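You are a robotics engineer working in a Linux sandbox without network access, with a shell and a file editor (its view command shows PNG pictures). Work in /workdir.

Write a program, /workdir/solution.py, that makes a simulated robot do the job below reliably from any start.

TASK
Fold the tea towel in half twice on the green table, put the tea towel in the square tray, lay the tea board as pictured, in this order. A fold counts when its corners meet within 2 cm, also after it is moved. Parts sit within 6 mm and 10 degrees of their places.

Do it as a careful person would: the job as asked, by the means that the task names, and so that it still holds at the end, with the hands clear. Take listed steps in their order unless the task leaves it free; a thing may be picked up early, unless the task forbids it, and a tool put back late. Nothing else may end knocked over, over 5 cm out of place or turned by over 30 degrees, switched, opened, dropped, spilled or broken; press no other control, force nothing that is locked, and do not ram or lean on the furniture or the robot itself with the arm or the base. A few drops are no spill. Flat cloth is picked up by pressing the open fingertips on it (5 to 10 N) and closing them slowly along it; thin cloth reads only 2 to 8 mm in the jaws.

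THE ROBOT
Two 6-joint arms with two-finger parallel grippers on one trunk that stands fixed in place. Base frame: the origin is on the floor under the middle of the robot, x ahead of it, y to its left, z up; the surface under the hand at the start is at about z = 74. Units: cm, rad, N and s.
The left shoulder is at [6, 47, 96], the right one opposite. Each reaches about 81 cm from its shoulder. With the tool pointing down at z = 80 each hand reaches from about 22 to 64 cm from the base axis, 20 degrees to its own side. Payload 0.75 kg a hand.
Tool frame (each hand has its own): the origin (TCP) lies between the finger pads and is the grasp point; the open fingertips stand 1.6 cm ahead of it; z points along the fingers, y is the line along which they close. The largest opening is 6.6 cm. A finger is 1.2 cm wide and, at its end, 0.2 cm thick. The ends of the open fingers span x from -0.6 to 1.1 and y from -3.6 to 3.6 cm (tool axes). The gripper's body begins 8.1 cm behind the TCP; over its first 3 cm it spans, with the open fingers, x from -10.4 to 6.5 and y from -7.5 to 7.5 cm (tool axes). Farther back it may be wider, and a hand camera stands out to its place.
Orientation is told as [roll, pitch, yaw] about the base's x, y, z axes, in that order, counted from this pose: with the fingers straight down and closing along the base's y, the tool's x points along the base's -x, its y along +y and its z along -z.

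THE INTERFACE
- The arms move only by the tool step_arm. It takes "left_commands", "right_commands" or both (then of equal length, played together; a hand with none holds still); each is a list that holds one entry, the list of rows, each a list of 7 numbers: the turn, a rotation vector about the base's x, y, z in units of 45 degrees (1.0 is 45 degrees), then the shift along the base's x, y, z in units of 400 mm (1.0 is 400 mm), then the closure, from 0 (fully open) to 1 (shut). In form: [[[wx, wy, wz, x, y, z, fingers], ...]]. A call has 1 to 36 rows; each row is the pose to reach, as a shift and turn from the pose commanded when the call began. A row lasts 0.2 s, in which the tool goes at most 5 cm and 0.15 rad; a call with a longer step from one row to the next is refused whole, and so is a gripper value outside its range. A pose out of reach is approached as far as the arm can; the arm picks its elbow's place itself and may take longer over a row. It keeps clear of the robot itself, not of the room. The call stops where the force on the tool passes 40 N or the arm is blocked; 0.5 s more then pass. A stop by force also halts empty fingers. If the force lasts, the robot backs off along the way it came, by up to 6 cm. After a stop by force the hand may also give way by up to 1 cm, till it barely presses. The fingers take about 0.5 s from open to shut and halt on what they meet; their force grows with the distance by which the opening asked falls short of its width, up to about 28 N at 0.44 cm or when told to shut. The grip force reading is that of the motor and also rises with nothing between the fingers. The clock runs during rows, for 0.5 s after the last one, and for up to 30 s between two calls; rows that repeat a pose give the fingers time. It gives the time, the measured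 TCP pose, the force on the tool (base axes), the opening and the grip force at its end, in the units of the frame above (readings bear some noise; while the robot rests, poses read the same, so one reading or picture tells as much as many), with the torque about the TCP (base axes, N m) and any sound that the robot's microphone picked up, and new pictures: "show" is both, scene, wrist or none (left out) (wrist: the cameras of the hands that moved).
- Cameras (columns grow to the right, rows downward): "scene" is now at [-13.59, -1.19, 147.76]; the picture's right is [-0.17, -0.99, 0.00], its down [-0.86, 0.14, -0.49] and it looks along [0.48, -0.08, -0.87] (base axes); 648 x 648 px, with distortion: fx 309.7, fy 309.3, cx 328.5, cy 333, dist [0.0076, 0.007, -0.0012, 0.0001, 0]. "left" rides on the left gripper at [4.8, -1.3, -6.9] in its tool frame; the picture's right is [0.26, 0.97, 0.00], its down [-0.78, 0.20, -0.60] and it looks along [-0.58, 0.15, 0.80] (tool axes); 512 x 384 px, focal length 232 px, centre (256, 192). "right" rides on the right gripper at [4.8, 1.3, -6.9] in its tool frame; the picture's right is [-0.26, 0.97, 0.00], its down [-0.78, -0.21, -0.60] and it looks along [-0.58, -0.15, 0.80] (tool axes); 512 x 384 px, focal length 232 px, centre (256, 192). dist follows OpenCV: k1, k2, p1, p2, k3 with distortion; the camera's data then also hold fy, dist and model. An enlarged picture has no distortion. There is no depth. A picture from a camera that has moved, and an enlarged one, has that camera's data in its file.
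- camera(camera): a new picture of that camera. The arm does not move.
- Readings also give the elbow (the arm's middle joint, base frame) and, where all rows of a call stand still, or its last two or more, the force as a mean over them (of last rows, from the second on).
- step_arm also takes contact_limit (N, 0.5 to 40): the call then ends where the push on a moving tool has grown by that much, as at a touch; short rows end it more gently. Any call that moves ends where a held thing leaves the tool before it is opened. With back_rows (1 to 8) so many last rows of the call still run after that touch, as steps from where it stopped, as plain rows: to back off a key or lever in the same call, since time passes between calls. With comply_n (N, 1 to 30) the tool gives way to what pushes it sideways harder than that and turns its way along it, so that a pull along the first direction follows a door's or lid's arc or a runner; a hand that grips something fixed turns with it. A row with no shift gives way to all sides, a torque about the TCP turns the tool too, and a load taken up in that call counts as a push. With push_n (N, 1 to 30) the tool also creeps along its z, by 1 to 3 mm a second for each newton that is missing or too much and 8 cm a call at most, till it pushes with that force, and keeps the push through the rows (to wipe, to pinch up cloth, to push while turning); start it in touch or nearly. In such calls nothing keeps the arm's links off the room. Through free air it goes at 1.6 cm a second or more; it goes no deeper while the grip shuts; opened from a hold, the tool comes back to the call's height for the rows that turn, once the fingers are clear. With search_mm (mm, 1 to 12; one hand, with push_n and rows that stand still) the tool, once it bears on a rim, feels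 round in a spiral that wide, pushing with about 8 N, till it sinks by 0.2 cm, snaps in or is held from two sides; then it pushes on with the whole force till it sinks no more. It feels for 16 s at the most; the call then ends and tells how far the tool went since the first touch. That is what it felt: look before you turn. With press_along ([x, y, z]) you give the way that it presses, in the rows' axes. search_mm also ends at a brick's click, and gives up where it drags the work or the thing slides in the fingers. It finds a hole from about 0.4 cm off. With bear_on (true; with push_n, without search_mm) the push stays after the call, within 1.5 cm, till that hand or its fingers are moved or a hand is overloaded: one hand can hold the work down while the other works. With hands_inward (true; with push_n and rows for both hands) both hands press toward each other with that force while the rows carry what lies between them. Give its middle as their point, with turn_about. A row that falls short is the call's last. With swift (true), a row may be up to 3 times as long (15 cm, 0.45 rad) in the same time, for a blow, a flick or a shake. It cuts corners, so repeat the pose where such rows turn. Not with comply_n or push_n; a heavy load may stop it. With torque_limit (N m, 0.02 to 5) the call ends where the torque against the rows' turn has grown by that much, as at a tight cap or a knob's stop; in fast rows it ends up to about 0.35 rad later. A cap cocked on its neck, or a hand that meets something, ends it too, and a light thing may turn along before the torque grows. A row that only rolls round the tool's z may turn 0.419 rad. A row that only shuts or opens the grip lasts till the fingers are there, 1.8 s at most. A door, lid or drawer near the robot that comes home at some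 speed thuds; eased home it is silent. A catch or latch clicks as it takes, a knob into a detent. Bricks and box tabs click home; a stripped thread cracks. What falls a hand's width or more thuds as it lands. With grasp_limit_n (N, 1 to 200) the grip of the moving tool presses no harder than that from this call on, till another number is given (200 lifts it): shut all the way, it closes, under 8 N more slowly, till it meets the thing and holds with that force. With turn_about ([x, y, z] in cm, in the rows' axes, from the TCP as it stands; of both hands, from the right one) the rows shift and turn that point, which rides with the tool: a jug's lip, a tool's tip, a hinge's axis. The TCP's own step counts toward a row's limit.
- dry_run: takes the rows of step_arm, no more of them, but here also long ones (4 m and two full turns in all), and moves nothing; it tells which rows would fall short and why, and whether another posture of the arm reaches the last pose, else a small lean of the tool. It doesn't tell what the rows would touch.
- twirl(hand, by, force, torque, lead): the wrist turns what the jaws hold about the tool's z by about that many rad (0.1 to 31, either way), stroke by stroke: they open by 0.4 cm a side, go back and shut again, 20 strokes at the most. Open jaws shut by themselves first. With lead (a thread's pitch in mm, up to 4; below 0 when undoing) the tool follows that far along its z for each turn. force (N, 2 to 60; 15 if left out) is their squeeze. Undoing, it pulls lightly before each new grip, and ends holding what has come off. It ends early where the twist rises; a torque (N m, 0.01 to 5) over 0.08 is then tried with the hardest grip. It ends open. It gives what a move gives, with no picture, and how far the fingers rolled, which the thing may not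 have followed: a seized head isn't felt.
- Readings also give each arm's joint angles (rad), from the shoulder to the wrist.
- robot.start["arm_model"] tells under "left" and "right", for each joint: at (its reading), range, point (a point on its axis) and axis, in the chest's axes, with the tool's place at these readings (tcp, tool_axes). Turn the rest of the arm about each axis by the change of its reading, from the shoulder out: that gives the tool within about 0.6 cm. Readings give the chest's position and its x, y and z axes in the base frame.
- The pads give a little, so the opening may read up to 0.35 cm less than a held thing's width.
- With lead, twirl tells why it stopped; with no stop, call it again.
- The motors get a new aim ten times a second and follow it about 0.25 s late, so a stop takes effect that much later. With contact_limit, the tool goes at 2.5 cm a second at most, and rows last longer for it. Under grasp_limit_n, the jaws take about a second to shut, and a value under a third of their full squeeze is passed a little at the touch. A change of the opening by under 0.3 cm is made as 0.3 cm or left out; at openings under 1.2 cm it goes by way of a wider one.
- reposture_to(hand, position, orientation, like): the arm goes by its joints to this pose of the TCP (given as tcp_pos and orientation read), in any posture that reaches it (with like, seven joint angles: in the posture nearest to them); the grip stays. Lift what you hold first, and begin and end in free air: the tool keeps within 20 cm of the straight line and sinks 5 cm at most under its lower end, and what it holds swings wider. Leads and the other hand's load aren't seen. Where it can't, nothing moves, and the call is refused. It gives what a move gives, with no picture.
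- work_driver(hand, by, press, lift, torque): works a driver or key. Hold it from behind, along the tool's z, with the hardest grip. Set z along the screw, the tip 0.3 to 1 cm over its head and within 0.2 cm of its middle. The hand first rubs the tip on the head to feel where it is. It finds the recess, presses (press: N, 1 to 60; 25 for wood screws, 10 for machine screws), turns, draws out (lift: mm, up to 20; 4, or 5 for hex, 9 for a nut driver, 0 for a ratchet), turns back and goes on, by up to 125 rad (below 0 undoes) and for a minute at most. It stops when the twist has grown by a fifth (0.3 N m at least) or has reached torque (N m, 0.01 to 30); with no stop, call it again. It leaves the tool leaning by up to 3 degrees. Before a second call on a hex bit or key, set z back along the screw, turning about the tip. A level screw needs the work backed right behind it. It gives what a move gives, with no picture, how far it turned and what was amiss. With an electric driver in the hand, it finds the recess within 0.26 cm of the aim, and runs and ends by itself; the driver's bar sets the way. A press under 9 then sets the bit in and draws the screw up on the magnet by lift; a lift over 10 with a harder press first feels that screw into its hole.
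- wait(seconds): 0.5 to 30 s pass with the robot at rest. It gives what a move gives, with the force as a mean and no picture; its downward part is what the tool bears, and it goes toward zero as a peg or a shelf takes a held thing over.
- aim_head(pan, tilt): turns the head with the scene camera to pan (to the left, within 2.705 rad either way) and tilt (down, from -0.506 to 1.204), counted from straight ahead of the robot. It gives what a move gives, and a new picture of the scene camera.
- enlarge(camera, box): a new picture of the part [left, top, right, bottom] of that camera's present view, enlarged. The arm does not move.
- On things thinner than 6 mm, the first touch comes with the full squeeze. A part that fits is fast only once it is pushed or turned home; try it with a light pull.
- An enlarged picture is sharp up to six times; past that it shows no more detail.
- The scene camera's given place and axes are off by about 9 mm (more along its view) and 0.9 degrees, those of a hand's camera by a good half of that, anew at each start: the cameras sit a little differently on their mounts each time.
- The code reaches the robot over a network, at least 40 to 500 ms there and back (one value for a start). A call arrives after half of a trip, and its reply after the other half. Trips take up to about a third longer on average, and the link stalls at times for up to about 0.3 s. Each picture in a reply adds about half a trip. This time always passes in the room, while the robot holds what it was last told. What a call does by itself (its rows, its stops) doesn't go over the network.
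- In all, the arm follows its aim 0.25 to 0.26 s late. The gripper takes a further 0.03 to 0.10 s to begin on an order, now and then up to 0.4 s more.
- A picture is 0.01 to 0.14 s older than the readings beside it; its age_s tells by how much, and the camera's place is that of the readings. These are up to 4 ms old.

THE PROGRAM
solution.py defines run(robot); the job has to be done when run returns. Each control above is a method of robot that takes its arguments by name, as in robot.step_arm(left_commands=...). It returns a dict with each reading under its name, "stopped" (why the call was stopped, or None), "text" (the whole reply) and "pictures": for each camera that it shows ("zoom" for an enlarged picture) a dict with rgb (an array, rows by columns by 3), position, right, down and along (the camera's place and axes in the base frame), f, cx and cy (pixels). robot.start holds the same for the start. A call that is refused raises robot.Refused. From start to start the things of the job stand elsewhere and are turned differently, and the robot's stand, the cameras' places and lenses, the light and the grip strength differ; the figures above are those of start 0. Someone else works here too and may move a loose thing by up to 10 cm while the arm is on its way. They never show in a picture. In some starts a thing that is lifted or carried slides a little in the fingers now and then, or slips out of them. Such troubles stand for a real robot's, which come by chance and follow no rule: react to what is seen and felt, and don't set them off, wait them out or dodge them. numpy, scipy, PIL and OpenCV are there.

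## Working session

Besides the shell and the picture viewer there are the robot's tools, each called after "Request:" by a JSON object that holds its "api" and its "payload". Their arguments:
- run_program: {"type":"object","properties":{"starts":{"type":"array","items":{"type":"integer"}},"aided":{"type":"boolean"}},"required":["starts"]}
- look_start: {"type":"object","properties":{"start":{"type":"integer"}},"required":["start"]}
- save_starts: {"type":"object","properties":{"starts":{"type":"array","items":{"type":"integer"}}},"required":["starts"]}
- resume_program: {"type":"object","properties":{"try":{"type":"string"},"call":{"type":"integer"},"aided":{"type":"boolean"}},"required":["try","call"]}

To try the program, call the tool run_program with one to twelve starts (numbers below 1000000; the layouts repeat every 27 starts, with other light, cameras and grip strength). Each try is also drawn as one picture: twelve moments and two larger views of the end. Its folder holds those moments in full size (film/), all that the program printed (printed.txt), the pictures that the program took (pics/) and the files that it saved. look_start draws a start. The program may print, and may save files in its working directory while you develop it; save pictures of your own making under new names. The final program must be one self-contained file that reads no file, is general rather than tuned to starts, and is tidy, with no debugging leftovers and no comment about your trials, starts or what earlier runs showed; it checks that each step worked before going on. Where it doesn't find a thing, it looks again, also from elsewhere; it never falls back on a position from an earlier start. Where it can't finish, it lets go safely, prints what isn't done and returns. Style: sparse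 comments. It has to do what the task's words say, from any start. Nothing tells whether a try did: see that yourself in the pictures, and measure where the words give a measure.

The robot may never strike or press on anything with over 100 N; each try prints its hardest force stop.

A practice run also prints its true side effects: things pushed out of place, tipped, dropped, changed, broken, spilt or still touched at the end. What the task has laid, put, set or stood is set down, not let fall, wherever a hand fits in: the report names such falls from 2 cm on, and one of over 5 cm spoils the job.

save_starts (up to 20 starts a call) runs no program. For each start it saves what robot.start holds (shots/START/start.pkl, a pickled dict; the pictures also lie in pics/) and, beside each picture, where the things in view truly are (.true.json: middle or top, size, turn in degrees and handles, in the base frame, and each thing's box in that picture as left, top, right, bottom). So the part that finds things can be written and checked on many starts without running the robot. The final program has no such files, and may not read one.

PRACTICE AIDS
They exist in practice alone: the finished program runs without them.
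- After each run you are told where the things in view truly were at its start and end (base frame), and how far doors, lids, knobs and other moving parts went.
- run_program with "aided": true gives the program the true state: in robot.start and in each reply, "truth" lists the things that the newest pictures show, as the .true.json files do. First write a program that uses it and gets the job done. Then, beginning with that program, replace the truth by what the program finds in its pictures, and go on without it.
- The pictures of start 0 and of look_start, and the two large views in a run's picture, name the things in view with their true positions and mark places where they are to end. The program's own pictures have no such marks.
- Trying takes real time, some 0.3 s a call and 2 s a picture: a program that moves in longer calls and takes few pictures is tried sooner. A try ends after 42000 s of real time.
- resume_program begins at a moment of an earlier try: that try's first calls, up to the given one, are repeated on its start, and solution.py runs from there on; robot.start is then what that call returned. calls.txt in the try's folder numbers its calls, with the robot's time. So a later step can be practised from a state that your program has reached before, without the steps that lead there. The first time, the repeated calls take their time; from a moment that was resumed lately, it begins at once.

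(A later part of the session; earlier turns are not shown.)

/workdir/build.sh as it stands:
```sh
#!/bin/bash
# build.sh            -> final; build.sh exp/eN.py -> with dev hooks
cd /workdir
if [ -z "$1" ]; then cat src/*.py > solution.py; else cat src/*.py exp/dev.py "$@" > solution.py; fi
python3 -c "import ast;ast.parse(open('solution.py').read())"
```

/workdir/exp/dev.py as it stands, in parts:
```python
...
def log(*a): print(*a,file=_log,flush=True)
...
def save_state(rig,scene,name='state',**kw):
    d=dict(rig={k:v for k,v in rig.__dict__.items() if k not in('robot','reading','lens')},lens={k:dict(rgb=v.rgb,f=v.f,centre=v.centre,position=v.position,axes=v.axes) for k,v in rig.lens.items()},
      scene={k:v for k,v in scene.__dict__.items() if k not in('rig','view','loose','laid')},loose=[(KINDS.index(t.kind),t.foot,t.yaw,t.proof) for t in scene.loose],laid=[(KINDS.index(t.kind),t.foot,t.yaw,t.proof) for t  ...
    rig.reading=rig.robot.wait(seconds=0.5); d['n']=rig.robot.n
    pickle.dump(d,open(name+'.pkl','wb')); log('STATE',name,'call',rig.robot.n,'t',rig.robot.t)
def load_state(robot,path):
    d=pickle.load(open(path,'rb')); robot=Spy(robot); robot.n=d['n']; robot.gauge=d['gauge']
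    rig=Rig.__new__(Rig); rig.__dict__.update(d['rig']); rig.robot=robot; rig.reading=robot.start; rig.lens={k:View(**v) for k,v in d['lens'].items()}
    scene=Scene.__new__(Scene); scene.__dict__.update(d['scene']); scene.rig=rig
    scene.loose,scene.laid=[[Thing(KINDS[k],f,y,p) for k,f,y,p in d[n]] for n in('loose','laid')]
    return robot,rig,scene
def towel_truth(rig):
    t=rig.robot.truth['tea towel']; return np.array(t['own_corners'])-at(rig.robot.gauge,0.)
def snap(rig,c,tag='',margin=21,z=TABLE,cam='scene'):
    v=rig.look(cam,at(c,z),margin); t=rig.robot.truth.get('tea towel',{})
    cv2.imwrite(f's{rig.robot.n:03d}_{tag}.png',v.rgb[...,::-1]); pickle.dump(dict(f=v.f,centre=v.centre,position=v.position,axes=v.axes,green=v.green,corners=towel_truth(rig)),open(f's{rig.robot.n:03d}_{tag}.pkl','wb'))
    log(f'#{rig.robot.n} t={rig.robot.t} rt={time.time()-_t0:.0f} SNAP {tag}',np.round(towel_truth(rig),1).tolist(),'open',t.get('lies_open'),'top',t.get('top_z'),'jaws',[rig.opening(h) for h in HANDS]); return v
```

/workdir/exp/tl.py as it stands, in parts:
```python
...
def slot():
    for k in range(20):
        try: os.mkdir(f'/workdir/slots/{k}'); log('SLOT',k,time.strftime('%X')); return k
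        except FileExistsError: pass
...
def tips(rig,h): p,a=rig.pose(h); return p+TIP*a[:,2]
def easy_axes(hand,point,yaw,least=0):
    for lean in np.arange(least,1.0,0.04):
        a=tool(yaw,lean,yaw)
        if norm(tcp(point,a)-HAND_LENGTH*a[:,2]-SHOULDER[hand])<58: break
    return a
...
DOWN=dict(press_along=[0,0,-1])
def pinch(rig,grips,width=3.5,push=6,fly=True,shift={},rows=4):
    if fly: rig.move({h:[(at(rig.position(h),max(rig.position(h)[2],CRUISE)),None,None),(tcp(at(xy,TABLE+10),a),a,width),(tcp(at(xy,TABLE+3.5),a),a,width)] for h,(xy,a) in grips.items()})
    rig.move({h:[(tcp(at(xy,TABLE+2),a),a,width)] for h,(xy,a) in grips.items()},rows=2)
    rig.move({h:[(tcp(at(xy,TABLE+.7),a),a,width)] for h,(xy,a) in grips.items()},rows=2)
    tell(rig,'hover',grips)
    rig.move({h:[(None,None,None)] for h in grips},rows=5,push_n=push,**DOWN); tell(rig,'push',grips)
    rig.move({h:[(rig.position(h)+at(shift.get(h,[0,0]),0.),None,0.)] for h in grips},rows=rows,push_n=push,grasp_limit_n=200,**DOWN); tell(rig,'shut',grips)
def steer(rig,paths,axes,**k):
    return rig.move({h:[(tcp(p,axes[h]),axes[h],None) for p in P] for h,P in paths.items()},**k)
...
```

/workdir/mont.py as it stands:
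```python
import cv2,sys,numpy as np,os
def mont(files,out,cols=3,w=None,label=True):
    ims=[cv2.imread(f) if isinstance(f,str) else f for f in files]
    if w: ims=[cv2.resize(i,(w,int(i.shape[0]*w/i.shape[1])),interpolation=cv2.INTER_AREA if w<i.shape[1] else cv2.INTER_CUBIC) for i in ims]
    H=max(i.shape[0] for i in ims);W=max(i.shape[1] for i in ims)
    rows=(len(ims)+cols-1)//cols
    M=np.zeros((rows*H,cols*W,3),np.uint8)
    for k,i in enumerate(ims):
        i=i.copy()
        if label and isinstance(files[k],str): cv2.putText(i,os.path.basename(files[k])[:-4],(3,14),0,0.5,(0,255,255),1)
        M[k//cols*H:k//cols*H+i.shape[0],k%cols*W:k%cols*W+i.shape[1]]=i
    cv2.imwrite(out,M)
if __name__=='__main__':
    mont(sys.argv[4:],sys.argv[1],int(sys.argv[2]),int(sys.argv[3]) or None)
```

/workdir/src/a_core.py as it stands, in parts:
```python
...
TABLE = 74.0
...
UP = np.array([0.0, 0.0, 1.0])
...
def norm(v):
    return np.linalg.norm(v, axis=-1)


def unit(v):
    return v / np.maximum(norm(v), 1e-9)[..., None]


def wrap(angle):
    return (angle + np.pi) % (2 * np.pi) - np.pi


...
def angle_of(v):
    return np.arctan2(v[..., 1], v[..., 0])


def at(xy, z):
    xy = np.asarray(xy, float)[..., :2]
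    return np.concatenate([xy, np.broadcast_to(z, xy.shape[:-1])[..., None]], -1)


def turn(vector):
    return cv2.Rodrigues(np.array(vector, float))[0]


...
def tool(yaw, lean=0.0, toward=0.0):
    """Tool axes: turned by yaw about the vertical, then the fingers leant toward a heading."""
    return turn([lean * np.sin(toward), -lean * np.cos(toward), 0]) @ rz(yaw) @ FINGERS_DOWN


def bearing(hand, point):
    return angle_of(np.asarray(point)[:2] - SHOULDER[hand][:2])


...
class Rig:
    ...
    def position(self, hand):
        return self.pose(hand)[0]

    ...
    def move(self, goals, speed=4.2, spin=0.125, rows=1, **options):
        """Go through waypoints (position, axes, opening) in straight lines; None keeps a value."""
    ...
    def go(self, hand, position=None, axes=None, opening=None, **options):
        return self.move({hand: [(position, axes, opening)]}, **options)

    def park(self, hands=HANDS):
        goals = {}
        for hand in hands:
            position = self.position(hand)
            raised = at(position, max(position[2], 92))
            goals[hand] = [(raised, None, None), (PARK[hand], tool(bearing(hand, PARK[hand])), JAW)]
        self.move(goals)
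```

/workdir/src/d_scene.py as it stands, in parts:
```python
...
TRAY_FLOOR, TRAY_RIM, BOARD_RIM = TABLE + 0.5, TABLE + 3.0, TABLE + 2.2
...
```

```bash
cd /workdir; for r in 016 017; do cut -c1-190 runs/${r}_start12/log.txt; done;  python3 mont.py pics/a.png 5 340 $(for r in 016 017; do ls runs/${r}_start12/s*.png | egrep 'hang|half|over.png|opened|fold1'; done)
```

```text
SLOT 0 02:06:55
#76 t=123.8 rt=2 SNAP start [[30.6, 13.0, 74.1], [29.8, -15.5, 74.1], [57.1, -13.4, 74.1], [58.5, 11.6, 74.1]] open 0.96 top 75.5 jaws [6.61, 6.55]
   #79 hover left [ 0.02 -0.13  0.76] tilt -0.0 [-2.7, 7.4, 3.7] 2.99 t 129.1 rt 11
   #79 hover right [ 0.02 -0.12  0.59] tilt -0.1 [0.9, 1.1, 4.8] 2.99 t 129.1 rt 11
   #80 push left [ 0.27 -0.47  0.36] tilt -0.1 [-4.8, 7.2, 12.1] 2.99 t 130.7 rt 21
   #80 push right [ 0.13 -0.02  0.52] tilt -0.0 [-2.2, -3.2, 12.1] 2.99 t 130.7 rt 21
   #81 shut left [ 0.37 -1.44  0.37] tilt 0.0 [-4.6, 7.5, 10.7] 0.27 t 132.1 rt 30
   #81 shut right [0.36 1.24 0.55] tilt 0.2 [-2.7, -7.3, 10.1] 0.0 t 132.1 rt 30
#83 t=136.2 rt=57 SNAP hang [[27.6, 12.2, 101.0], [24.9, 13.0, 74.1], [47.5, -1.8, 74.5], [26.6, 11.4, 75.4]] open 0.18 top 101.0 jaws [0.25, 0.0]
#85 t=139.7 rt=76 SNAP half [[43.7, 12.0, 86.7], [24.7, 13.6, 75.5], [47.1, -2.0, 74.5], [28.5, 12.9, 74.3]] open 0.31 top 86.7 jaws [0.25, 0.0]
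#87 t=145.6 rt=114 SNAP over [[28.7, 15.5, 75.9], [24.2, 11.6, 76.2], [46.5, -2.3, 74.1], [28.1, 11.6, 74.1]] open 0.31 top 78.1 jaws [0.29, 0.0]
left [0.04 0.   0.88]
#88 t=145.6 rt=115 SNAP overl [[28.7, 15.5, 75.8], [24.3, 11.5, 76.3], [46.5, -2.3, 74.1], [28.2, 11.5, 74.1]] open 0.31 top 78.1 jaws [0.29, 0.0]
right [ 0.12 -0.1   0.39]
#89 t=145.6 rt=117 SNAP overr [[28.8, 15.5, 75.8], [24.3, 11.5, 76.3], [46.5, -2.3, 74.1], [28.2, 11.5, 74.1]] open 0.31 top 78.1 jaws [0.29, 0.0]
#92 t=148.2 rt=138 SNAP opened [[28.1, 15.7, 74.4], [23.6, 11.5, 76.2], [46.0, -1.8, 74.1], [27.8, 11.5, 74.1]] open 0.33 top 78.4 jaws [3.01, 2.92]
#95 t=153.2 rt=153 SNAP fold1 [[28.1, 15.3, 74.4], [23.5, 11.3, 76.2], [46.7, -2.6, 74.4], [27.7, 11.4, 74.1]] open 0.34 top 78.4 jaws [6.61, 6.61]
STATE fold1 call 96 t 154.4
SLOT 1 02:10:11
#76 t=123.8 rt=2 SNAP start [[30.6, 13.0, 74.1], [29.8, -15.5, 74.1], [57.1, -13.4, 74.1], [58.5, 11.6, 74.1]] open 0.96 top 75.5 jaws [6.61, 6.55]
   #79 hover left [ 0.01 -0.15  0.65] tilt 0.1 [-2.8, 6.3, 4.5] 2.93 t 129.7 rt 13
   #79 hover right [-0.14 -0.12  0.72] tilt 0.2 [1.1, 0.5, 4.0] 2.92 t 129.7 rt 13
   #80 push left [ 0.2  -0.46  0.49] tilt 0.4 [-4.9, 6.4, 12.0] 2.93 t 131.3 rt 22
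   #80 push right [-0.03 -0.05  0.64] tilt -0.2 [-1.5, 0.4, 11.9] 2.92 t 131.3 rt 22
   #81 shut left [ 0.28 -0.7   0.47] tilt 0.4 [-4.1, 4.7, 11.3] 0.2 t 133.0 rt 31
   #81 shut right [0.32 0.43 0.67] tilt -0.6 [-4.8, -5.0, 10.0] 0.22 t 133.0 rt 31
#83 t=137.0 rt=55 SNAP hang [[29.1, 13.1, 99.3], [28.3, -14.4, 98.8], [27.1, -13.4, 74.5], [28.0, 13.2, 75.3]] open 0.13 top 100.7 jaws [0.2, 0.22]
#85 t=140.4 rt=74 SNAP half [[44.9, 13.0, 85.6], [44.2, -14.5, 85.0], [30.1, -14.2, 75.3], [34.6, 12.1, 74.1]] open 0.56 top 87.0 jaws [0.2, 0.22]
#87 t=144.1 rt=96 SNAP over [[36.3, 12.6, 74.3], [31.4, -14.7, 74.1], [27.7, -13.9, 75.2], [36.5, 11.3, 74.1]] open 0.52 top 75.9 jaws [0.2, 0.22]
left [0.02 0.13 0.82]
#88 t=144.1 rt=97 SNAP overl [[36.3, 12.6, 74.3], [31.4, -14.7, 74.1], [27.7, -13.9, 75.2], [36.5, 11.3, 74.1]] open 0.52 top 75.9 jaws [0.2, 0.22]
right [ 0.19 -0.07  0.79]
#89 t=144.1 rt=98 SNAP overr [[36.3, 12.6, 74.3], [31.4, -14.7, 74.1], [27.7, -13.9, 75.2], [36.5, 11.3, 74.1]] open 0.52 top 75.9 jaws [0.2, 0.22]
#92 t=146.7 rt=117 SNAP opened [[35.2, 12.6, 74.1], [30.3, -15.0, 74.1], [27.5, -14.4, 74.9], [35.5, 11.2, 74.0]] open 0.53 top 75.6 jaws [3.01, 2.92]
#95 t=151.7 rt=131 SNAP fold1 [[34.6, 12.7, 74.9], [30.2, -15.2, 74.7], [27.6, -14.3, 75.2], [35.5, 11.3, 74.1]] open 0.53 top 75.6 jaws [6.61, 6.35]
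STATE fold1 call 96 t 152.8
```

View /workdir/pics/a.png

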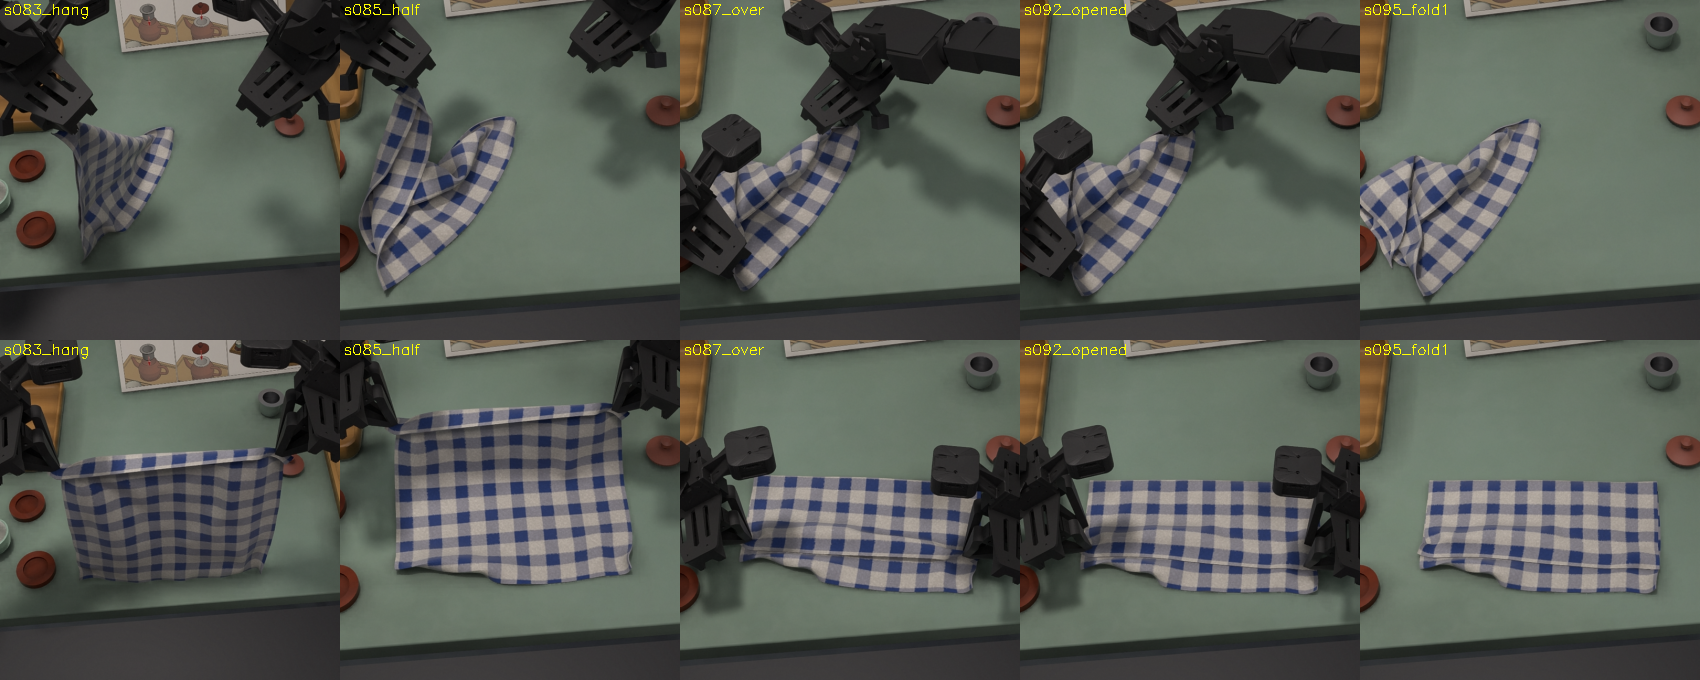

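```bash
cd /workdir && cat >> exp/tl.py <<'EOF'
def unpinch(rig,hands,w,push=2):
    rig.move({h:[(None,None,None)] for h in hands},rows=3,push_n=push,**DOWN)
    rig.move({h:[(None,None,w)] for h in hands},rows=3,push_n=push,**DOWN)
    rig.move({h:[(rig.position(h)+5*UP,None,None)] for h in hands},rows=2)
def fold1(rig,scene,x0=29.5,yc=-1):
    c=np.array([40,yc]); S={'left':1,'right':-1}; C=towel_truth(rig); C={'left':C[0,:2],'right':C[1,:2]}
    ix,iy,yaw,lean,w=2.0,1.4,80,0.45,3.0
    A={h:tool(-s*np.radians(yaw),lean,-s*np.radians(yaw)) for h,s in S.items()}
    G={h:(C[h]+[ix,-s*iy],A[h]) for h,s in S.items()}
    inward=w/2*np.cos(np.radians(yaw)); sh={h:np.array([0,-s*inward]) for h,s in S.items()}
    pinch(rig,G,w,shift=sh)
    half=28.5/2-iy-inward-.15; L=26
    P=lambda h,x,z:np.array([x0+x,yc+S[h]*half,TABLE+z])
    steer(rig,{h:[tips(rig,h)+[1,0,4],P(h,12,20),P(h,12,L+5),P(h,-2,L+5),P(h,-2,L+5),P(h,-2,L+5)] for h in S},A,speed=2.5); snap(rig,[x0,-1],'hang',22,TABLE+15)
    steer(rig,{h:[P(h,x,z) for x,z in((-2,L+1.5),(2,L-1.5),(9,L-6),(17,L-13))] for h in S},A,speed=2); snap(rig,c,'half')
    B=towel_truth(rig); B={'left':B[3,:2],'right':B[2,:2]}; mid=(B['left']+B['right'])/2; v=unit(B['left']-B['right']); u=np.array([v[1],-v[0]])
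    end=ix
    Q=lambda h,x,z:at(mid+x*u+S[h]*half*v,TABLE+z)
    steer(rig,{h:[Q(h,x,z) for x,z in((12,8),(7,4),(end+1,1.8),(end,.6))] for h in S},A,speed=1.5); snap(rig,c,'over')
    unpinch(rig,S,w); rig.park(); snap(rig,c,'fold1')
def fold2(rig,scene,w=3.5,inset=2.4):
    c=np.array([40,-1.]); h='right'; C=towel_truth(rig); r=(C[1]+C[2])[:2]/2; l=(C[0]+C[3])[:2]/2; v=unit(l-r); u=np.array([v[1],-v[0]])
    xy=r+6.8*u+inset*v; yaw=angle_of(u); a=tool(yaw); pinch(rig,{h:(xy,a)},w); snap(rig,tips(rig,h),'grip2',7,cam=h)
    P=lambda y,z:at(r+6.8*u+y*v,TABLE+z); L=26
    steer(rig,{h:[P(3,4),P(12,20),P(12,L+5),P(3,L+5),P(3,L+5),P(3,L+5)]},{h:a},speed=2.5); snap(rig,P(3,0),'hang2',20,TABLE+15)
    steer(rig,{h:[P(5+y,z) for y,z in((-2,L+1.5),(2,L-1.5),(9,L-6),(17,L-13))]},{h:a},speed=2); snap(rig,c,'half2')
    C=towel_truth(rig); b=(C[0]+C[3])[:2]/2
    Q=lambda y,z:at(b+6.8*u+y*v,TABLE+z)
    steer(rig,{h:[Q(y,z) for y,z in((12,8),(7,4),(inset+1,2),(inset,.8))]},{h:a},speed=1.5); snap(rig,c,'over2')
    unpinch(rig,[h],w); rig.park(); snap(rig,c,'fold2')
EOF
cat > exp/e10.py <<'EOF'
def run(robot):
    robot,rig,scene=load_state(robot,'/workdir/runs/014_start12/flat.pkl')
    fold1(rig,scene); save_state(rig,scene,'fold1')
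    fold2(rig,scene); save_state(rig,scene,'fold2')
EOF
./build.sh exp/tl.py exp/e10.py
```

```text
(no output)
```

Request:
{"api": "resume_program", "payload": {"try": "014_start12", "call": 75, "aided": true}}

```text
start 12: the program ran to its end; ended at 185 s after 35 calls; force stops 0; side effects: none; picture: runs/018_start12/film.png
truly, at the start (base frame, cm): tea towel middle [51.9, -4.1, 75.9], its own corners [[40.7, 2.4, 74.1], [49.9, -7.0, 74.1], [60.7, -13.7, 74.1], [59.0, 7.4, 74.1]], 41% lying open; green table top [58.8, 20.0, 74.0], turned 90.0 degrees; basket top [60.7, 28.7, 74.5], turned -91.0 degrees; bamboo tea board middle [45.1, -38.1, 75.1], turned -93.0 degrees; cup stand middle [30.6, 36.6, 74.6], turned -101.0 degrees; celadon cup middle [43.6, 34.9, 76.0], turned -97.0 degrees; cup stand middle [42.5, 22.1, 74.6], turned 40.0 degrees; celadon cup middle [44.8, 10.2, 76.0], turned -109.0 degrees; cup stand middle [30.8, 19.5, 74.6], turned -65.0 degrees; celadon cup middle [34.9, 2.5, 76.0], turned -146.0 degrees; small clay pot middle [77.4, -43.5, 76.8], turned -147.0 degrees; steel infuser middle [60.8, -20.6, 75.8], turned 132.0 degrees; clay lid middle [47.4, -21.7, 75.5], turned -87.0 degrees; square tray middle [60.7, 28.7, 75.5], turned -91.0 degrees; thumb nut middle [35.8, 43.0, 74.5], turned -90.0 degrees; thumb nut middle [30.8, 43.0, 74.5], turned -90.0 degrees
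truly, at the end (base frame, cm): tea towel middle [41.0, -4.3, 75.1], its own corners [[30.4, -6.2, 74.7], [37.7, -7.0, 75.0], [37.6, -7.9, 75.3], [40.7, -10.7, 74.7]], 29% lying open; green table top [58.8, 20.0, 74.0], turned 90.0 degrees; basket top [60.7, 28.7, 74.5], turned -91.0 degrees; bamboo tea board middle [45.1, -38.1, 75.1], turned -93.0 degrees; cup stand middle [30.6, 36.6, 74.6], turned -101.0 degrees; celadon cup middle [43.6, 34.9, 76.0], turned -97.0 degrees; cup stand middle [42.5, 22.1, 74.6], turned 40.0 degrees; celadon cup middle [29.2, 29.1, 76.0], turned -110.0 degrees; cup stand middle [30.8, 19.5, 74.6], turned -65.0 degrees; celadon cup middle [35.6, 26.2, 76.0], turned -125.0 degrees; small clay pot middle [77.4, -43.5, 76.8], turned -147.0 degrees; steel infuser middle [60.8, -20.6, 75.8], turned 132.0 degrees; clay lid middle [47.4, -21.7, 75.5], turned -87.0 degrees; thumb nut middle [30.8, 43.0, 74.5], turned -90.0 degrees; thumb nut middle [30.8, 48.0, 74.5], turned -90.0 degrees; thumb nut middle [35.8, 43.0, 74.5], turned -90.0 degrees
```

```bash
cd /workdir; r=$(ls -d runs/* | tail -1); echo $r; cut -c1-170 $r/log.txt;  python3 mont.py pics/a.png 5 360 $(ls $r/s*.png)
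```

```text
runs/018_start12
   #78 hover left [-0.09 -0.14  0.66] tilt 0.1 [-3.1, 6.6, 3.9] 2.93 t 130.1 rt 13
   #78 hover right [-0.08 -0.11  0.72] tilt 0.0 [1.1, 0.3, 4.0] 2.93 t 130.1 rt 13
   #79 push left [ 0.07 -0.43  0.49] tilt 0.4 [-5.1, 6.2, 11.8] 2.93 t 131.7 rt 20
   #79 push right [ 0.04 -0.02  0.64] tilt -0.2 [-1.8, -1.2, 14.0] 2.92 t 131.7 rt 20
   #80 shut left [ 0.17 -0.58  0.5 ] tilt 0.5 [-5.4, 5.1, 9.6] 0.74 t 133.1 rt 27
   #80 shut right [0.35 0.4  0.7 ] tilt -0.5 [-4.7, -5.8, 10.4] 0.31 t 133.1 rt 27
#82 t=138.1 rt=53 SNAP hang [[27.1, 12.9, 103.0], [26.3, -14.6, 102.8], [28.1, -13.9, 78.0], [28.7, 12.5, 78.4]] open 0.12 top 104.6 jaws [0.18, 0.27]
#84 t=141.9 rt=72 SNAP half [[46.3, 12.6, 86.7], [45.4, -14.9, 86.6], [31.6, -14.5, 75.4], [32.1, 12.2, 75.6]] open 0.57 top 88.4 jaws [0.18, 0.27]
#86 t=145.8 rt=93 SNAP over [[33.8, 12.8, 74.1], [32.8, -14.4, 74.2], [31.2, -14.9, 74.8], [31.1, 12.5, 74.2]] open 0.49 top 75.7 jaws [0.18, 0.27]
#91 t=153.4 rt=122 SNAP fold1 [[31.7, 12.7, 74.8], [31.4, -15.0, 74.8], [31.1, -15.4, 74.8], [30.0, 12.1, 74.7]] open 0.51 top 75.5 jaws [6.61, 6.61]
STATE fold1 call 92 t 154.6
   #95 hover right [ 0.01 -0.    0.94] tilt 0.1 [-6.3, -4.9, 3.9] 3.53 t 159.8 rt 132
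   #96 push right [0.3  0.42 0.39] tilt 0.9 [-7.3, -8.1, 11.4] 3.49 t 161.9 rt 143
   #97 shut right [0.36 0.44 0.35] tilt 0.8 [-3.8, -3.2, 8.3] 0.23 t 164.0 rt 160
#98 t=164.0 rt=162 SNAP grip2 [[31.2, 12.0, 74.8], [32.9, -15.2, 75.7], [32.1, -14.9, 75.4], [30.1, 12.1, 74.7]] open 0.48 top 76.3 jaws [6.61, 0.23]
#100 t=168.9 rt=199 SNAP hang2 [[31.6, -12.8, 79.5], [32.2, -15.1, 103.5], [41.8, -20.5, 85.6], [38.9, -9.7, 74.1]] open 0.13 top 105.1 jaws [6.61, 0.23]
#102 t=172.9 rt=224 SNAP half2 [[31.1, -5.9, 74.9], [30.1, 2.9, 85.2], [36.5, -5.6, 75.9], [39.7, -9.5, 74.7]] open 0.27 top 88.0 jaws [6.61, 0.23]
#104 t=176.8 rt=252 SNAP over2 [[30.3, -5.4, 74.7], [37.3, -6.9, 74.8], [37.4, -7.6, 74.8], [40.6, -9.8, 74.8]] open 0.27 top 79.1 jaws [6.61, 0.23]
#109 t=183.9 rt=288 SNAP fold2 [[30.2, -6.0, 74.7], [37.5, -6.8, 75.0], [37.4, -7.7, 75.3], [40.5, -10.5, 74.7]] open 0.29 top 78.9 jaws [6.61, 6.55]
STATE fold2 call 110 t 185.1
```

View /workdir/pics/a.png

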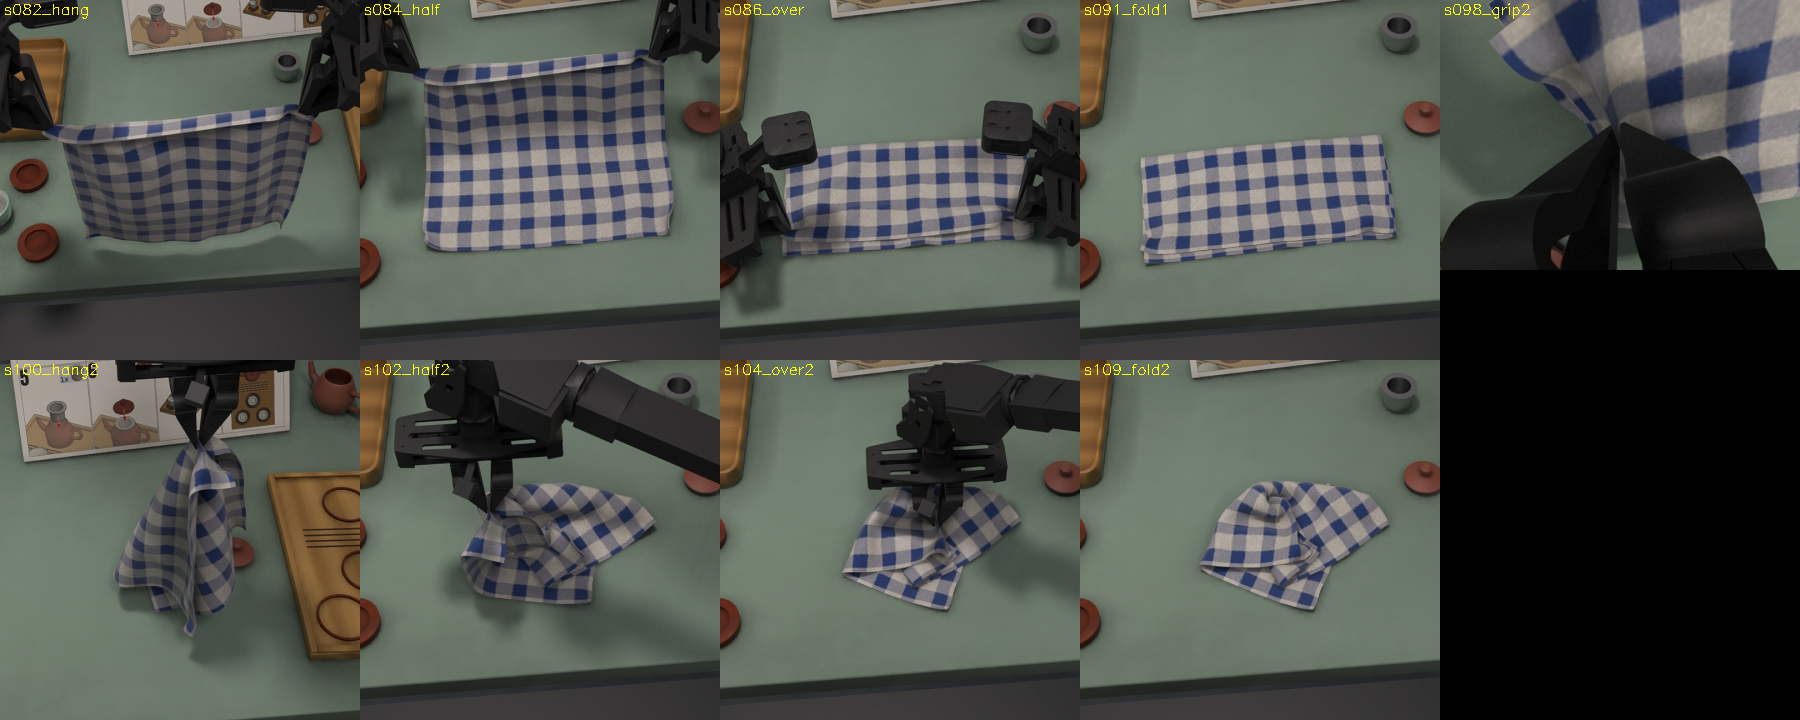

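```bash
cd /workdir
cat >> exp/tl.py <<'EOF'
def edge_pinch(rig,h,edge,inward,w,inside,tilt,push,still=1.,lean=0.,rows=6):
    """edge: xy on the edge; inward: unit; inner finger this far inside; still=1 keeps it in place"""
    yaw=angle_of(inward)+np.pi/2; yaw=bearing(h,edge)+wrap(2*(yaw-bearing(h,edge)))/2
    a=turn(np.radians(tilt)*np.cross(at(inward,0.),UP))@easy_axes(h,at(edge,TABLE),yaw,lean)
    xy=edge+(inside-w/2)*inward
    pinch(rig,{h:(xy,a)},w,push,shift={h:still*w/2*inward},rows=rows); return a
EOF
cat > exp/e11.py <<'EOF'
def run(robot):
    robot,rig,scene=load_state(robot,'/workdir/runs/018_start12/fold1.pkl'); snap(rig,[38,-1],'start')
    for h,x,w,inside,tilt,push,still in (('right',6.8,4.,3.,2,8,1),('left',6.8,4.,3.,2,8,0)):
        C=towel_truth(rig); r=(C[1]+C[2])[:2]/2; l=(C[0]+C[3])[:2]/2; v=unit(l-r); u=np.array([v[1],-v[0]])
        e,inw=(r,v) if h=='right' else (l,-v)
        log('VARIANT',h,x,w,inside,tilt,push,still)
        a=edge_pinch(rig,h,e+x*u,inw,w,inside,tilt,push,still); T=tips(rig,h); snap(rig,T,'grip',7,cam=h)
        steer(rig,{h:[T+at(inw,3.),T+at(3*inw,9.)]},{h:a},speed=2); snap(rig,T,'up',13,TABLE+5); snap(rig,tips(rig,h),'uph',9,cam=h)
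        steer(rig,{h:[T+at(inw,3.),T+.4*UP]},{h:a},speed=2); rig.go(h,None,None,w,rows=2); rig.park([h]); snap(rig,[38,-1],'down')
EOF
./build.sh exp/tl.py exp/e11.py; cat > last.sh <<'EOF'
#!/bin/bash
cd /workdir; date; r=$(ls -d runs/* | tail -1); echo $r; cut -c1-170 $r/log.txt | grep -v hover;  python3 mont.py pics/a.png ${1:-5} ${2:-340} $(ls $r/s*.png | grep -v _start.png)
EOF
chmod +x last.sh
```

```text
(no output)
```

Request:
{"api": "resume_program", "payload": {"try": "018_start12", "call": 92, "aided": true}}

```text
start 12: the program ran to its end; ended at 195 s after 27 calls; force stops 0; side effects: none; picture: runs/019_start12/film.png
truly, at the start (base frame, cm): tea towel middle [51.9, -4.1, 75.9], its own corners [[40.7, 2.4, 74.1], [49.9, -7.0, 74.1], [60.7, -13.7, 74.1], [59.0, 7.4, 74.1]], 41% lying open; green table top [58.8, 20.0, 74.0], turned 90.0 degrees; basket top [60.7, 28.7, 74.5], turned -91.0 degrees; bamboo tea board middle [45.1, -38.1, 75.1], turned -93.0 degrees; cup stand middle [30.6, 36.6, 74.6], turned -101.0 degrees; celadon cup middle [43.6, 34.9, 76.0], turned -97.0 degrees; cup stand middle [42.5, 22.1, 74.6], turned 40.0 degrees; celadon cup middle [44.8, 10.2, 76.0], turned -109.0 degrees; cup stand middle [30.8, 19.5, 74.6], turned -65.0 degrees; celadon cup middle [34.9, 2.5, 76.0], turned -146.0 degrees; small clay pot middle [77.4, -43.5, 76.8], turned -147.0 degrees; steel infuser middle [60.8, -20.6, 75.8], turned 132.0 degrees; clay lid middle [47.4, -21.7, 75.5], turned -87.0 degrees; square tray middle [60.7, 28.7, 75.5], turned -91.0 degrees; thumb nut middle [35.8, 43.0, 74.5], turned -90.0 degrees; thumb nut middle [30.8, 43.0, 74.5], turned -90.0 degrees
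truly, at the end (base frame, cm): tea towel middle [38.4, -0.3, 74.3], its own corners [[32.6, 13.7, 74.2], [32.4, -14.1, 75.2], [32.3, -14.3, 75.1], [31.3, 13.5, 74.1]], 50% lying open; green table top [58.8, 20.0, 74.0], turned 90.0 degrees; basket top [60.7, 28.7, 74.5], turned -91.0 degrees; bamboo tea board middle [45.1, -38.1, 75.1], turned -93.0 degrees; cup stand middle [30.6, 36.6, 74.6], turned -101.0 degrees; celadon cup middle [43.6, 34.9, 76.0], turned -97.0 degrees; cup stand middle [42.5, 22.1, 74.6], turned 40.0 degrees; celadon cup middle [29.2, 29.1, 76.0], turned -110.0 degrees; cup stand middle [30.8, 19.5, 74.6], turned -65.0 degrees; celadon cup middle [35.6, 26.2, 76.0], turned -125.0 degrees; small clay pot middle [77.4, -43.5, 76.8], turned -147.0 degrees; steel infuser middle [60.8, -20.6, 75.8], turned 132.0 degrees; clay lid middle [47.4, -21.7, 75.5], turned -87.0 degrees; thumb nut middle [30.8, 43.0, 74.5], turned -90.0 degrees; thumb nut middle [30.8, 48.0, 74.5], turned -90.0 degrees; thumb nut middle [35.8, 43.0, 74.5], turned -90.0 degrees
```

```bash
/workdir/last.sh 4 380
```

```text
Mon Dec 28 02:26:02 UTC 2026
runs/019_start12
#93 t=154.6 rt=131 SNAP start [[31.7, 12.7, 74.8], [31.4, -15.0, 74.8], [31.1, -15.4, 74.8], [30.0, 12.1, 74.7]] open 0.51 top 75.5 jaws [6.61, 6.61]
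VARIANT right 6.8 4.0 3.0 2 8 1
   #97 push right [ 0.02 -0.01  0.22] tilt 2.5 [-1.3, -3.8, 20.5] 3.92 t 161.5 rt 148
   #98 shut right [0.55 2.1  0.26] tilt 2.8 [-5.0, -8.5, 12.5] 0.79 t 163.2 rt 163
#99 t=163.2 rt=164 SNAP grip [[31.5, 12.5, 74.8], [33.6, -14.9, 75.3], [33.3, -15.3, 75.3], [30.0, 12.0, 74.7]] open 0.48 top 76.1 jaws [6.61, 0.79]
#101 t=165.1 rt=178 SNAP up [[31.5, 12.6, 74.8], [33.6, -12.4, 82.4], [33.4, -12.6, 82.0], [30.0, 12.1, 74.7]] open 0.42 top 83.9 jaws [6.61, 0.65]
#102 t=165.1 rt=179 SNAP uph [[31.5, 12.6, 74.8], [33.6, -12.4, 82.5], [33.4, -12.6, 82.1], [30.0, 12.1, 74.7]] open 0.42 top 84.0 jaws [6.61, 0.65]
#106 t=172.2 rt=211 SNAP down [[31.5, 12.6, 74.8], [32.4, -15.4, 74.8], [32.4, -15.7, 74.8], [30.0, 12.1, 74.7]] open 0.5 top 76.1 jaws [6.61, 6.55]
VARIANT left 6.8 4.0 3.0 2 8 0
   #110 push left [ 0.25 -0.32  0.02] tilt -2.4 [-9.4, 9.1, 13.7] 3.92 t 179.0 rt 230
   #111 shut left [ 0.51 -0.75  0.09] tilt -3.3 [-4.8, 3.4, 11.9] 0.59 t 186.3 rt 273
#112 t=186.3 rt=275 SNAP grip [[32.2, 12.4, 77.1], [32.1, -14.6, 75.2], [32.0, -14.8, 75.1], [31.6, 12.8, 76.2]] open 0.48 top 77.3 jaws [0.59, 6.55]
#114 t=188.2 rt=289 SNAP up [[31.8, 9.6, 83.9], [32.2, -13.9, 75.2], [32.1, -14.1, 75.1], [33.1, 11.7, 80.2]] open 0.43 top 84.2 jaws [0.31, 6.55]
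#115 t=188.2 rt=290 SNAP uph [[31.8, 9.6, 83.9], [32.2, -13.9, 75.2], [32.1, -14.1, 75.2], [33.1, 11.7, 80.3]] open 0.43 top 84.2 jaws [0.31, 6.55]
#119 t=194.6 rt=325 SNAP down [[32.4, 13.9, 74.2], [32.2, -13.9, 75.2], [32.1, -14.1, 75.1], [31.1, 13.7, 74.1]] open 0.5 top 76.1 jaws [6.57, 6.55]
```

View /workdir/pics/a.png

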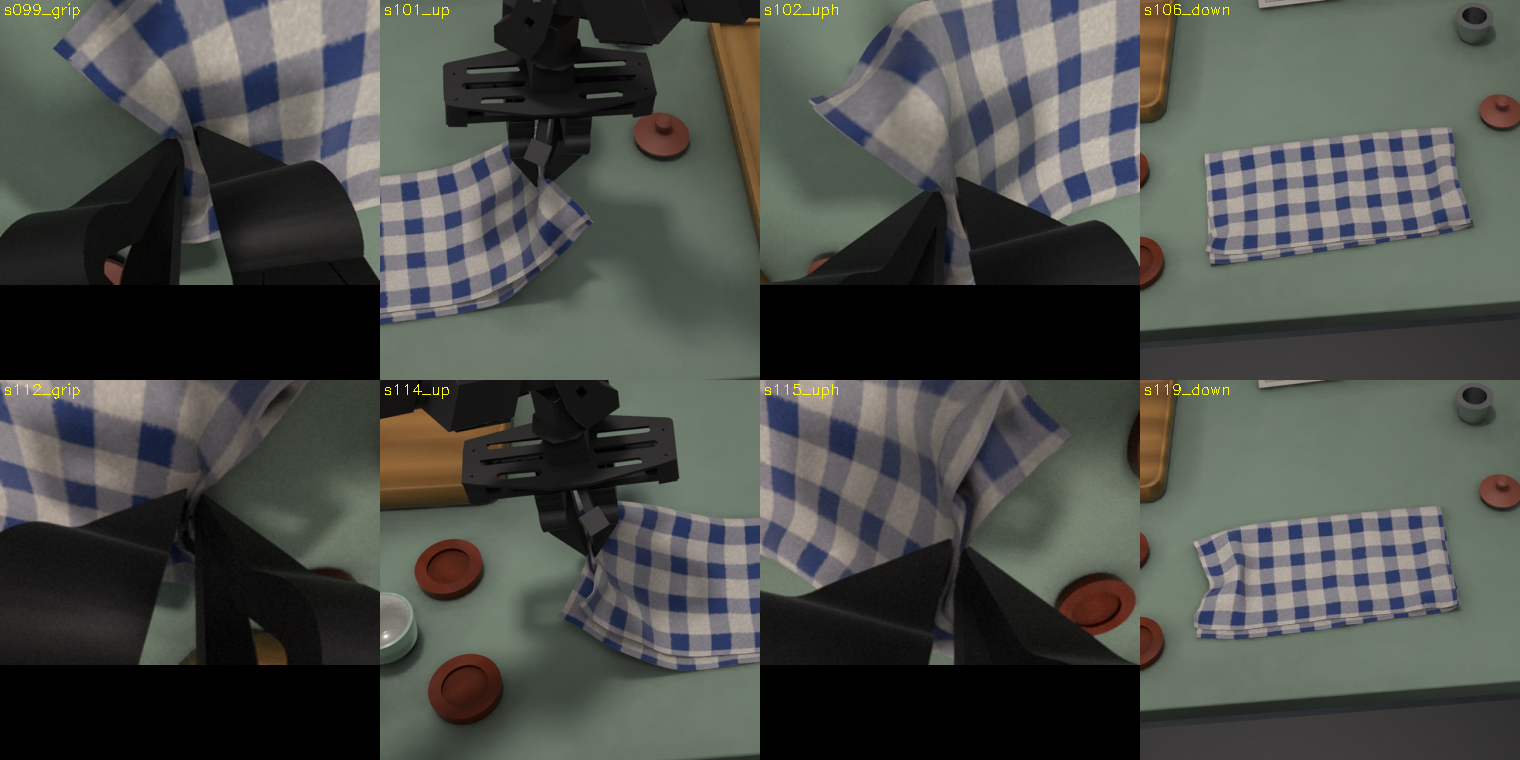

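```bash
cd /workdir
cat >> exp/tl.py <<'EOF'
def fold2(rig,scene,direct=False,w=4.,inside=3.):
    c=np.array([40,-1.]); h='right'; C=towel_truth(rig); r=(C[1]+C[2])[:2]/2; l=(C[0]+C[3])[:2]/2; v=unit(l-r); u=np.array([v[1],-v[0]])
    a=edge_pinch(rig,h,r+6.8*u,v,w,inside,2,8)
    P=lambda y,z:at(r+6.8*u+y*v,TABLE+z); L=25
    if direct:
        D=norm(l-r)
        steer(rig,{h:[P(4,3),P(8,8),P(D/2,11)]},{h:a},speed=2); snap(rig,c,'half2')
        steer(rig,{h:[P(D-8,8),P(D-4,4),P(D-2.5,1.5)]},{h:a},speed=1.5); snap(rig,c,'over2')
        rig.go(h,rig.position(h)+at(v*1.5,0.),None,w,rows=4); snap(rig,c,'open2')
    else:
        steer(rig,{h:[P(4,4),P(14,20),P(14,L+5),P(3,L+5),P(3,L+5),P(3,L+5)]},{h:a},speed=2.5); snap(rig,P(3,0),'hang2',20,TABLE+15)
        steer(rig,{h:[P(5+y,z) for y,z in((-2,L+1.5),(2,L-1.5),(9,L-6),(17,L-13))]},{h:a},speed=2); snap(rig,c,'half2')
        C=towel_truth(rig); b=(C[0]+C[3])[:2]/2
        Q=lambda y,z:at(b+6.8*u+y*v,TABLE+z)
        steer(rig,{h:[Q(y,z) for y,z in((12,8),(7,4),(inside+1,2),(inside,.9))]},{h:a},speed=1.5); snap(rig,c,'over2')
        rig.go(h,rig.position(h)-at(v*w/2,0.),None,w,rows=4); snap(rig,c,'open2')
    rig.go(h,rig.position(h)+5*UP); rig.park(); snap(rig,c,'fold2'); return v,u
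def to_tray(rig,scene,edge,inward,w=5,inside=3.6):
    h='left'; a=edge_pinch(rig,h,edge,inward,w,inside,3,8); T=tips(rig,h); snap(rig,T,'grip4',8,cam=h)
    steer(rig,{h:[T+at(inward,3.),T+at(4*inward,10.),T+at(4*inward,18.)]},{h:a},speed=2); snap(rig,T,'up4',14,TABLE+10)
    t=scene.tray[:2]; Q=lambda s,z:at(t-s*inward,TRAY_FLOOR+z)
    steer(rig,{h:[Q(-7.5,17),Q(-7.5,17),Q(-7.5,12),Q(-4,9),Q(1,4),Q(7.2-inside,1.2)]},{h:a},speed=2); snap(rig,t,'in',16)
    rig.go(h,rig.position(h)-at(inward*w/2,0.),None,w,rows=4); rig.go(h,rig.position(h)+8*UP); rig.park(); snap(rig,t,'tray',14)
EOF
cat > exp/e11.py <<'EOF'
def run(robot):
    robot,rig,scene=load_state(robot,'/workdir/runs/018_start12/fold1.pkl'); snap(rig,[38,-1],'start'); k=slot()
    v,u=fold2(rig,scene,direct=k==1); save_state(rig,scene,'fold2')
    C=towel_truth(rig).mean(0)[:2]
    if k==0: to_tray(rig,scene,C+6.8*u+14.0*v,-v)
    else: to_tray(rig,scene,C+6.8*u+.5*v,-v)
EOF
./build.sh exp/tl.py exp/e11.py; rm -rf slots/*
```

```text
(no output)
```

Request:
{"api": "resume_program", "payload": {"try": "018_start12", "call": 92, "aided": true}}

```text
start 12: the program ran to its end; ended at 206 s after 32 calls; force stops 0; side effects: none; picture: runs/020_start12/film.png
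truly, at the start (base frame, cm): tea towel middle [51.9, -4.1, 75.9], its own corners [[40.7, 2.4, 74.1], [49.9, -7.0, 74.1], [60.7, -13.7, 74.1], [59.0, 7.4, 74.1]], 41% lying open; green table top [58.8, 20.0, 74.0], turned 90.0 degrees; basket top [60.7, 28.7, 74.5], turned -91.0 degrees; bamboo tea board middle [45.1, -38.1, 75.1], turned -93.0 degrees; cup stand middle [30.6, 36.6, 74.6], turned -101.0 degrees; celadon cup middle [43.6, 34.9, 76.0], turned -97.0 degrees; cup stand middle [42.5, 22.1, 74.6], turned 40.0 degrees; celadon cup middle [44.8, 10.2, 76.0], turned -109.0 degrees; cup stand middle [30.8, 19.5, 74.6], turned -65.0 degrees; celadon cup middle [34.9, 2.5, 76.0], turned -146.0 degrees; small clay pot middle [77.4, -43.5, 76.8], turned -147.0 degrees; steel infuser middle [60.8, -20.6, 75.8], turned 132.0 degrees; clay lid middle [47.4, -21.7, 75.5], turned -87.0 degrees; square tray middle [60.7, 28.7, 75.5], turned -91.0 degrees; thumb nut middle [35.8, 43.0, 74.5], turned -90.0 degrees; thumb nut middle [30.8, 43.0, 74.5], turned -90.0 degrees
truly, at the end (base frame, cm): tea towel middle [58.1, 27.6, 75.6], its own corners [[50.5, 27.1, 77.4], [56.9, 20.4, 77.1], [55.8, 21.9, 76.1], [54.2, 19.9, 74.6]], 23% lying open; green table top [58.8, 20.0, 74.0], turned 90.0 degrees; basket top [60.7, 28.7, 74.5], turned -91.0 degrees; bamboo tea board middle [45.1, -38.1, 75.1], turned -93.0 degrees; cup stand middle [30.6, 36.6, 74.6], turned -101.0 degrees; celadon cup middle [43.6, 34.9, 76.0], turned -97.0 degrees; cup stand middle [42.5, 22.1, 74.6], turned 40.0 degrees; celadon cup middle [29.2, 29.1, 76.0], turned -110.0 degrees; cup stand middle [30.8, 19.5, 74.6], turned -65.0 degrees; celadon cup middle [35.6, 26.2, 76.0], turned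 -125.0 degrees; small clay pot middle [77.4, -43.5, 76.8], turned -147.0 degrees; steel infuser middle [60.8, -20.6, 75.8], turned 132.0 degrees; clay lid middle [47.4, -21.7, 75.5], turned -87.0 degrees; thumb nut middle [30.8, 43.0, 74.5], turned -90.0 degrees; thumb nut middle [30.8, 48.0, 74.5], turned -90.0 degrees; thumb nut middle [35.8, 43.0, 74.5], turned -90.0 degrees
```

```bash
/workdir/last.sh 5 340; cp /workdir/pics/a.png /workdir/pics/b.png
```

```text
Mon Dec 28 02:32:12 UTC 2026
runs/020_start12
#93 t=154.6 rt=2 SNAP start [[31.7, 12.7, 74.8], [31.4, -15.0, 74.8], [31.1, -15.4, 74.8], [30.0, 12.1, 74.7]] open 0.51 top 75.5 jaws [6.61, 6.61]
SLOT 0 02:27:00
   #97 push right [0.26 0.31 0.35] tilt 2.6 [-2.4, -4.1, 16.2] 3.94 t 161.5 rt 17
   #98 shut right [0.56 2.14 0.28] tilt 2.8 [-4.5, -8.3, 11.2] 0.4 t 163.2 rt 29
#100 t=168.0 rt=61 SNAP hang2 [[31.3, -13.6, 77.5], [33.8, -16.1, 103.9], [35.8, -15.6, 102.0], [29.9, -14.9, 77.6]] open 0.12 top 104.5 jaws [6.61, 0.4]
#102 t=171.8 rt=85 SNAP half2 [[29.7, -11.7, 75.4], [32.1, 1.0, 86.5], [35.1, 1.2, 85.8], [35.2, -13.0, 74.1]] open 0.28 top 87.6 jaws [6.61, 0.4]
#104 t=175.3 rt=111 SNAP over2 [[29.5, -12.3, 74.1], [34.8, -11.1, 75.8], [36.5, -10.8, 74.8], [34.5, -14.3, 74.1]] open 0.25 top 77.1 jaws [6.61, 0.4]
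#106 t=176.8 rt=124 SNAP open2 [[29.5, -12.5, 74.1], [34.8, -11.7, 75.8], [36.2, -11.8, 75.1], [34.4, -14.8, 74.1]] open 0.26 top 77.2 jaws [6.61, 4.03]
#109 t=181.2 rt=138 SNAP fold2 [[29.5, -12.5, 74.1], [34.8, -11.7, 75.9], [35.8, -11.7, 75.5], [34.4, -14.8, 74.1]] open 0.27 top 77.3 jaws [6.61, 6.41]
STATE fold2 call 110 t 182.3
   #114 push left [ 0.08 -0.09  0.16] tilt -3.7 [-6.7, 9.0, 10.8] 5.06 t 189.3 rt 164
   #115 shut left [ 0.6  -2.65  0.26] tilt -4.0 [3.3, -2.1, 11.1] 0.43 t 191.3 rt 182
#116 t=191.3 rt=184 SNAP grip4 [[30.0, -13.3, 74.1], [35.5, -12.3, 76.2], [36.8, -12.3, 75.6], [35.6, -15.4, 74.1]] open 0.24 top 77.5 jaws [0.43, 6.41]
#118 t=193.9 rt=210 SNAP up4 [[29.5, 0.1, 74.9], [32.5, -4.9, 79.0], [32.4, -3.2, 78.8], [32.3, -3.8, 75.5]] open 0.12 top 91.6 jaws [0.38, 6.41]
#120 t=200.6 rt=261 SNAP in [[50.3, 27.3, 77.4], [56.5, 21.0, 77.3], [55.7, 22.4, 76.5], [54.0, 20.3, 75.1]] open 0.21 top 78.7 jaws [0.38, 6.41]
#124 t=205.8 rt=281 SNAP tray [[50.3, 27.3, 77.4], [56.7, 20.6, 77.1], [55.6, 22.1, 76.1], [54.0, 20.1, 74.6]] open 0.23 top 78.5 jaws [6.55, 6.41]
```

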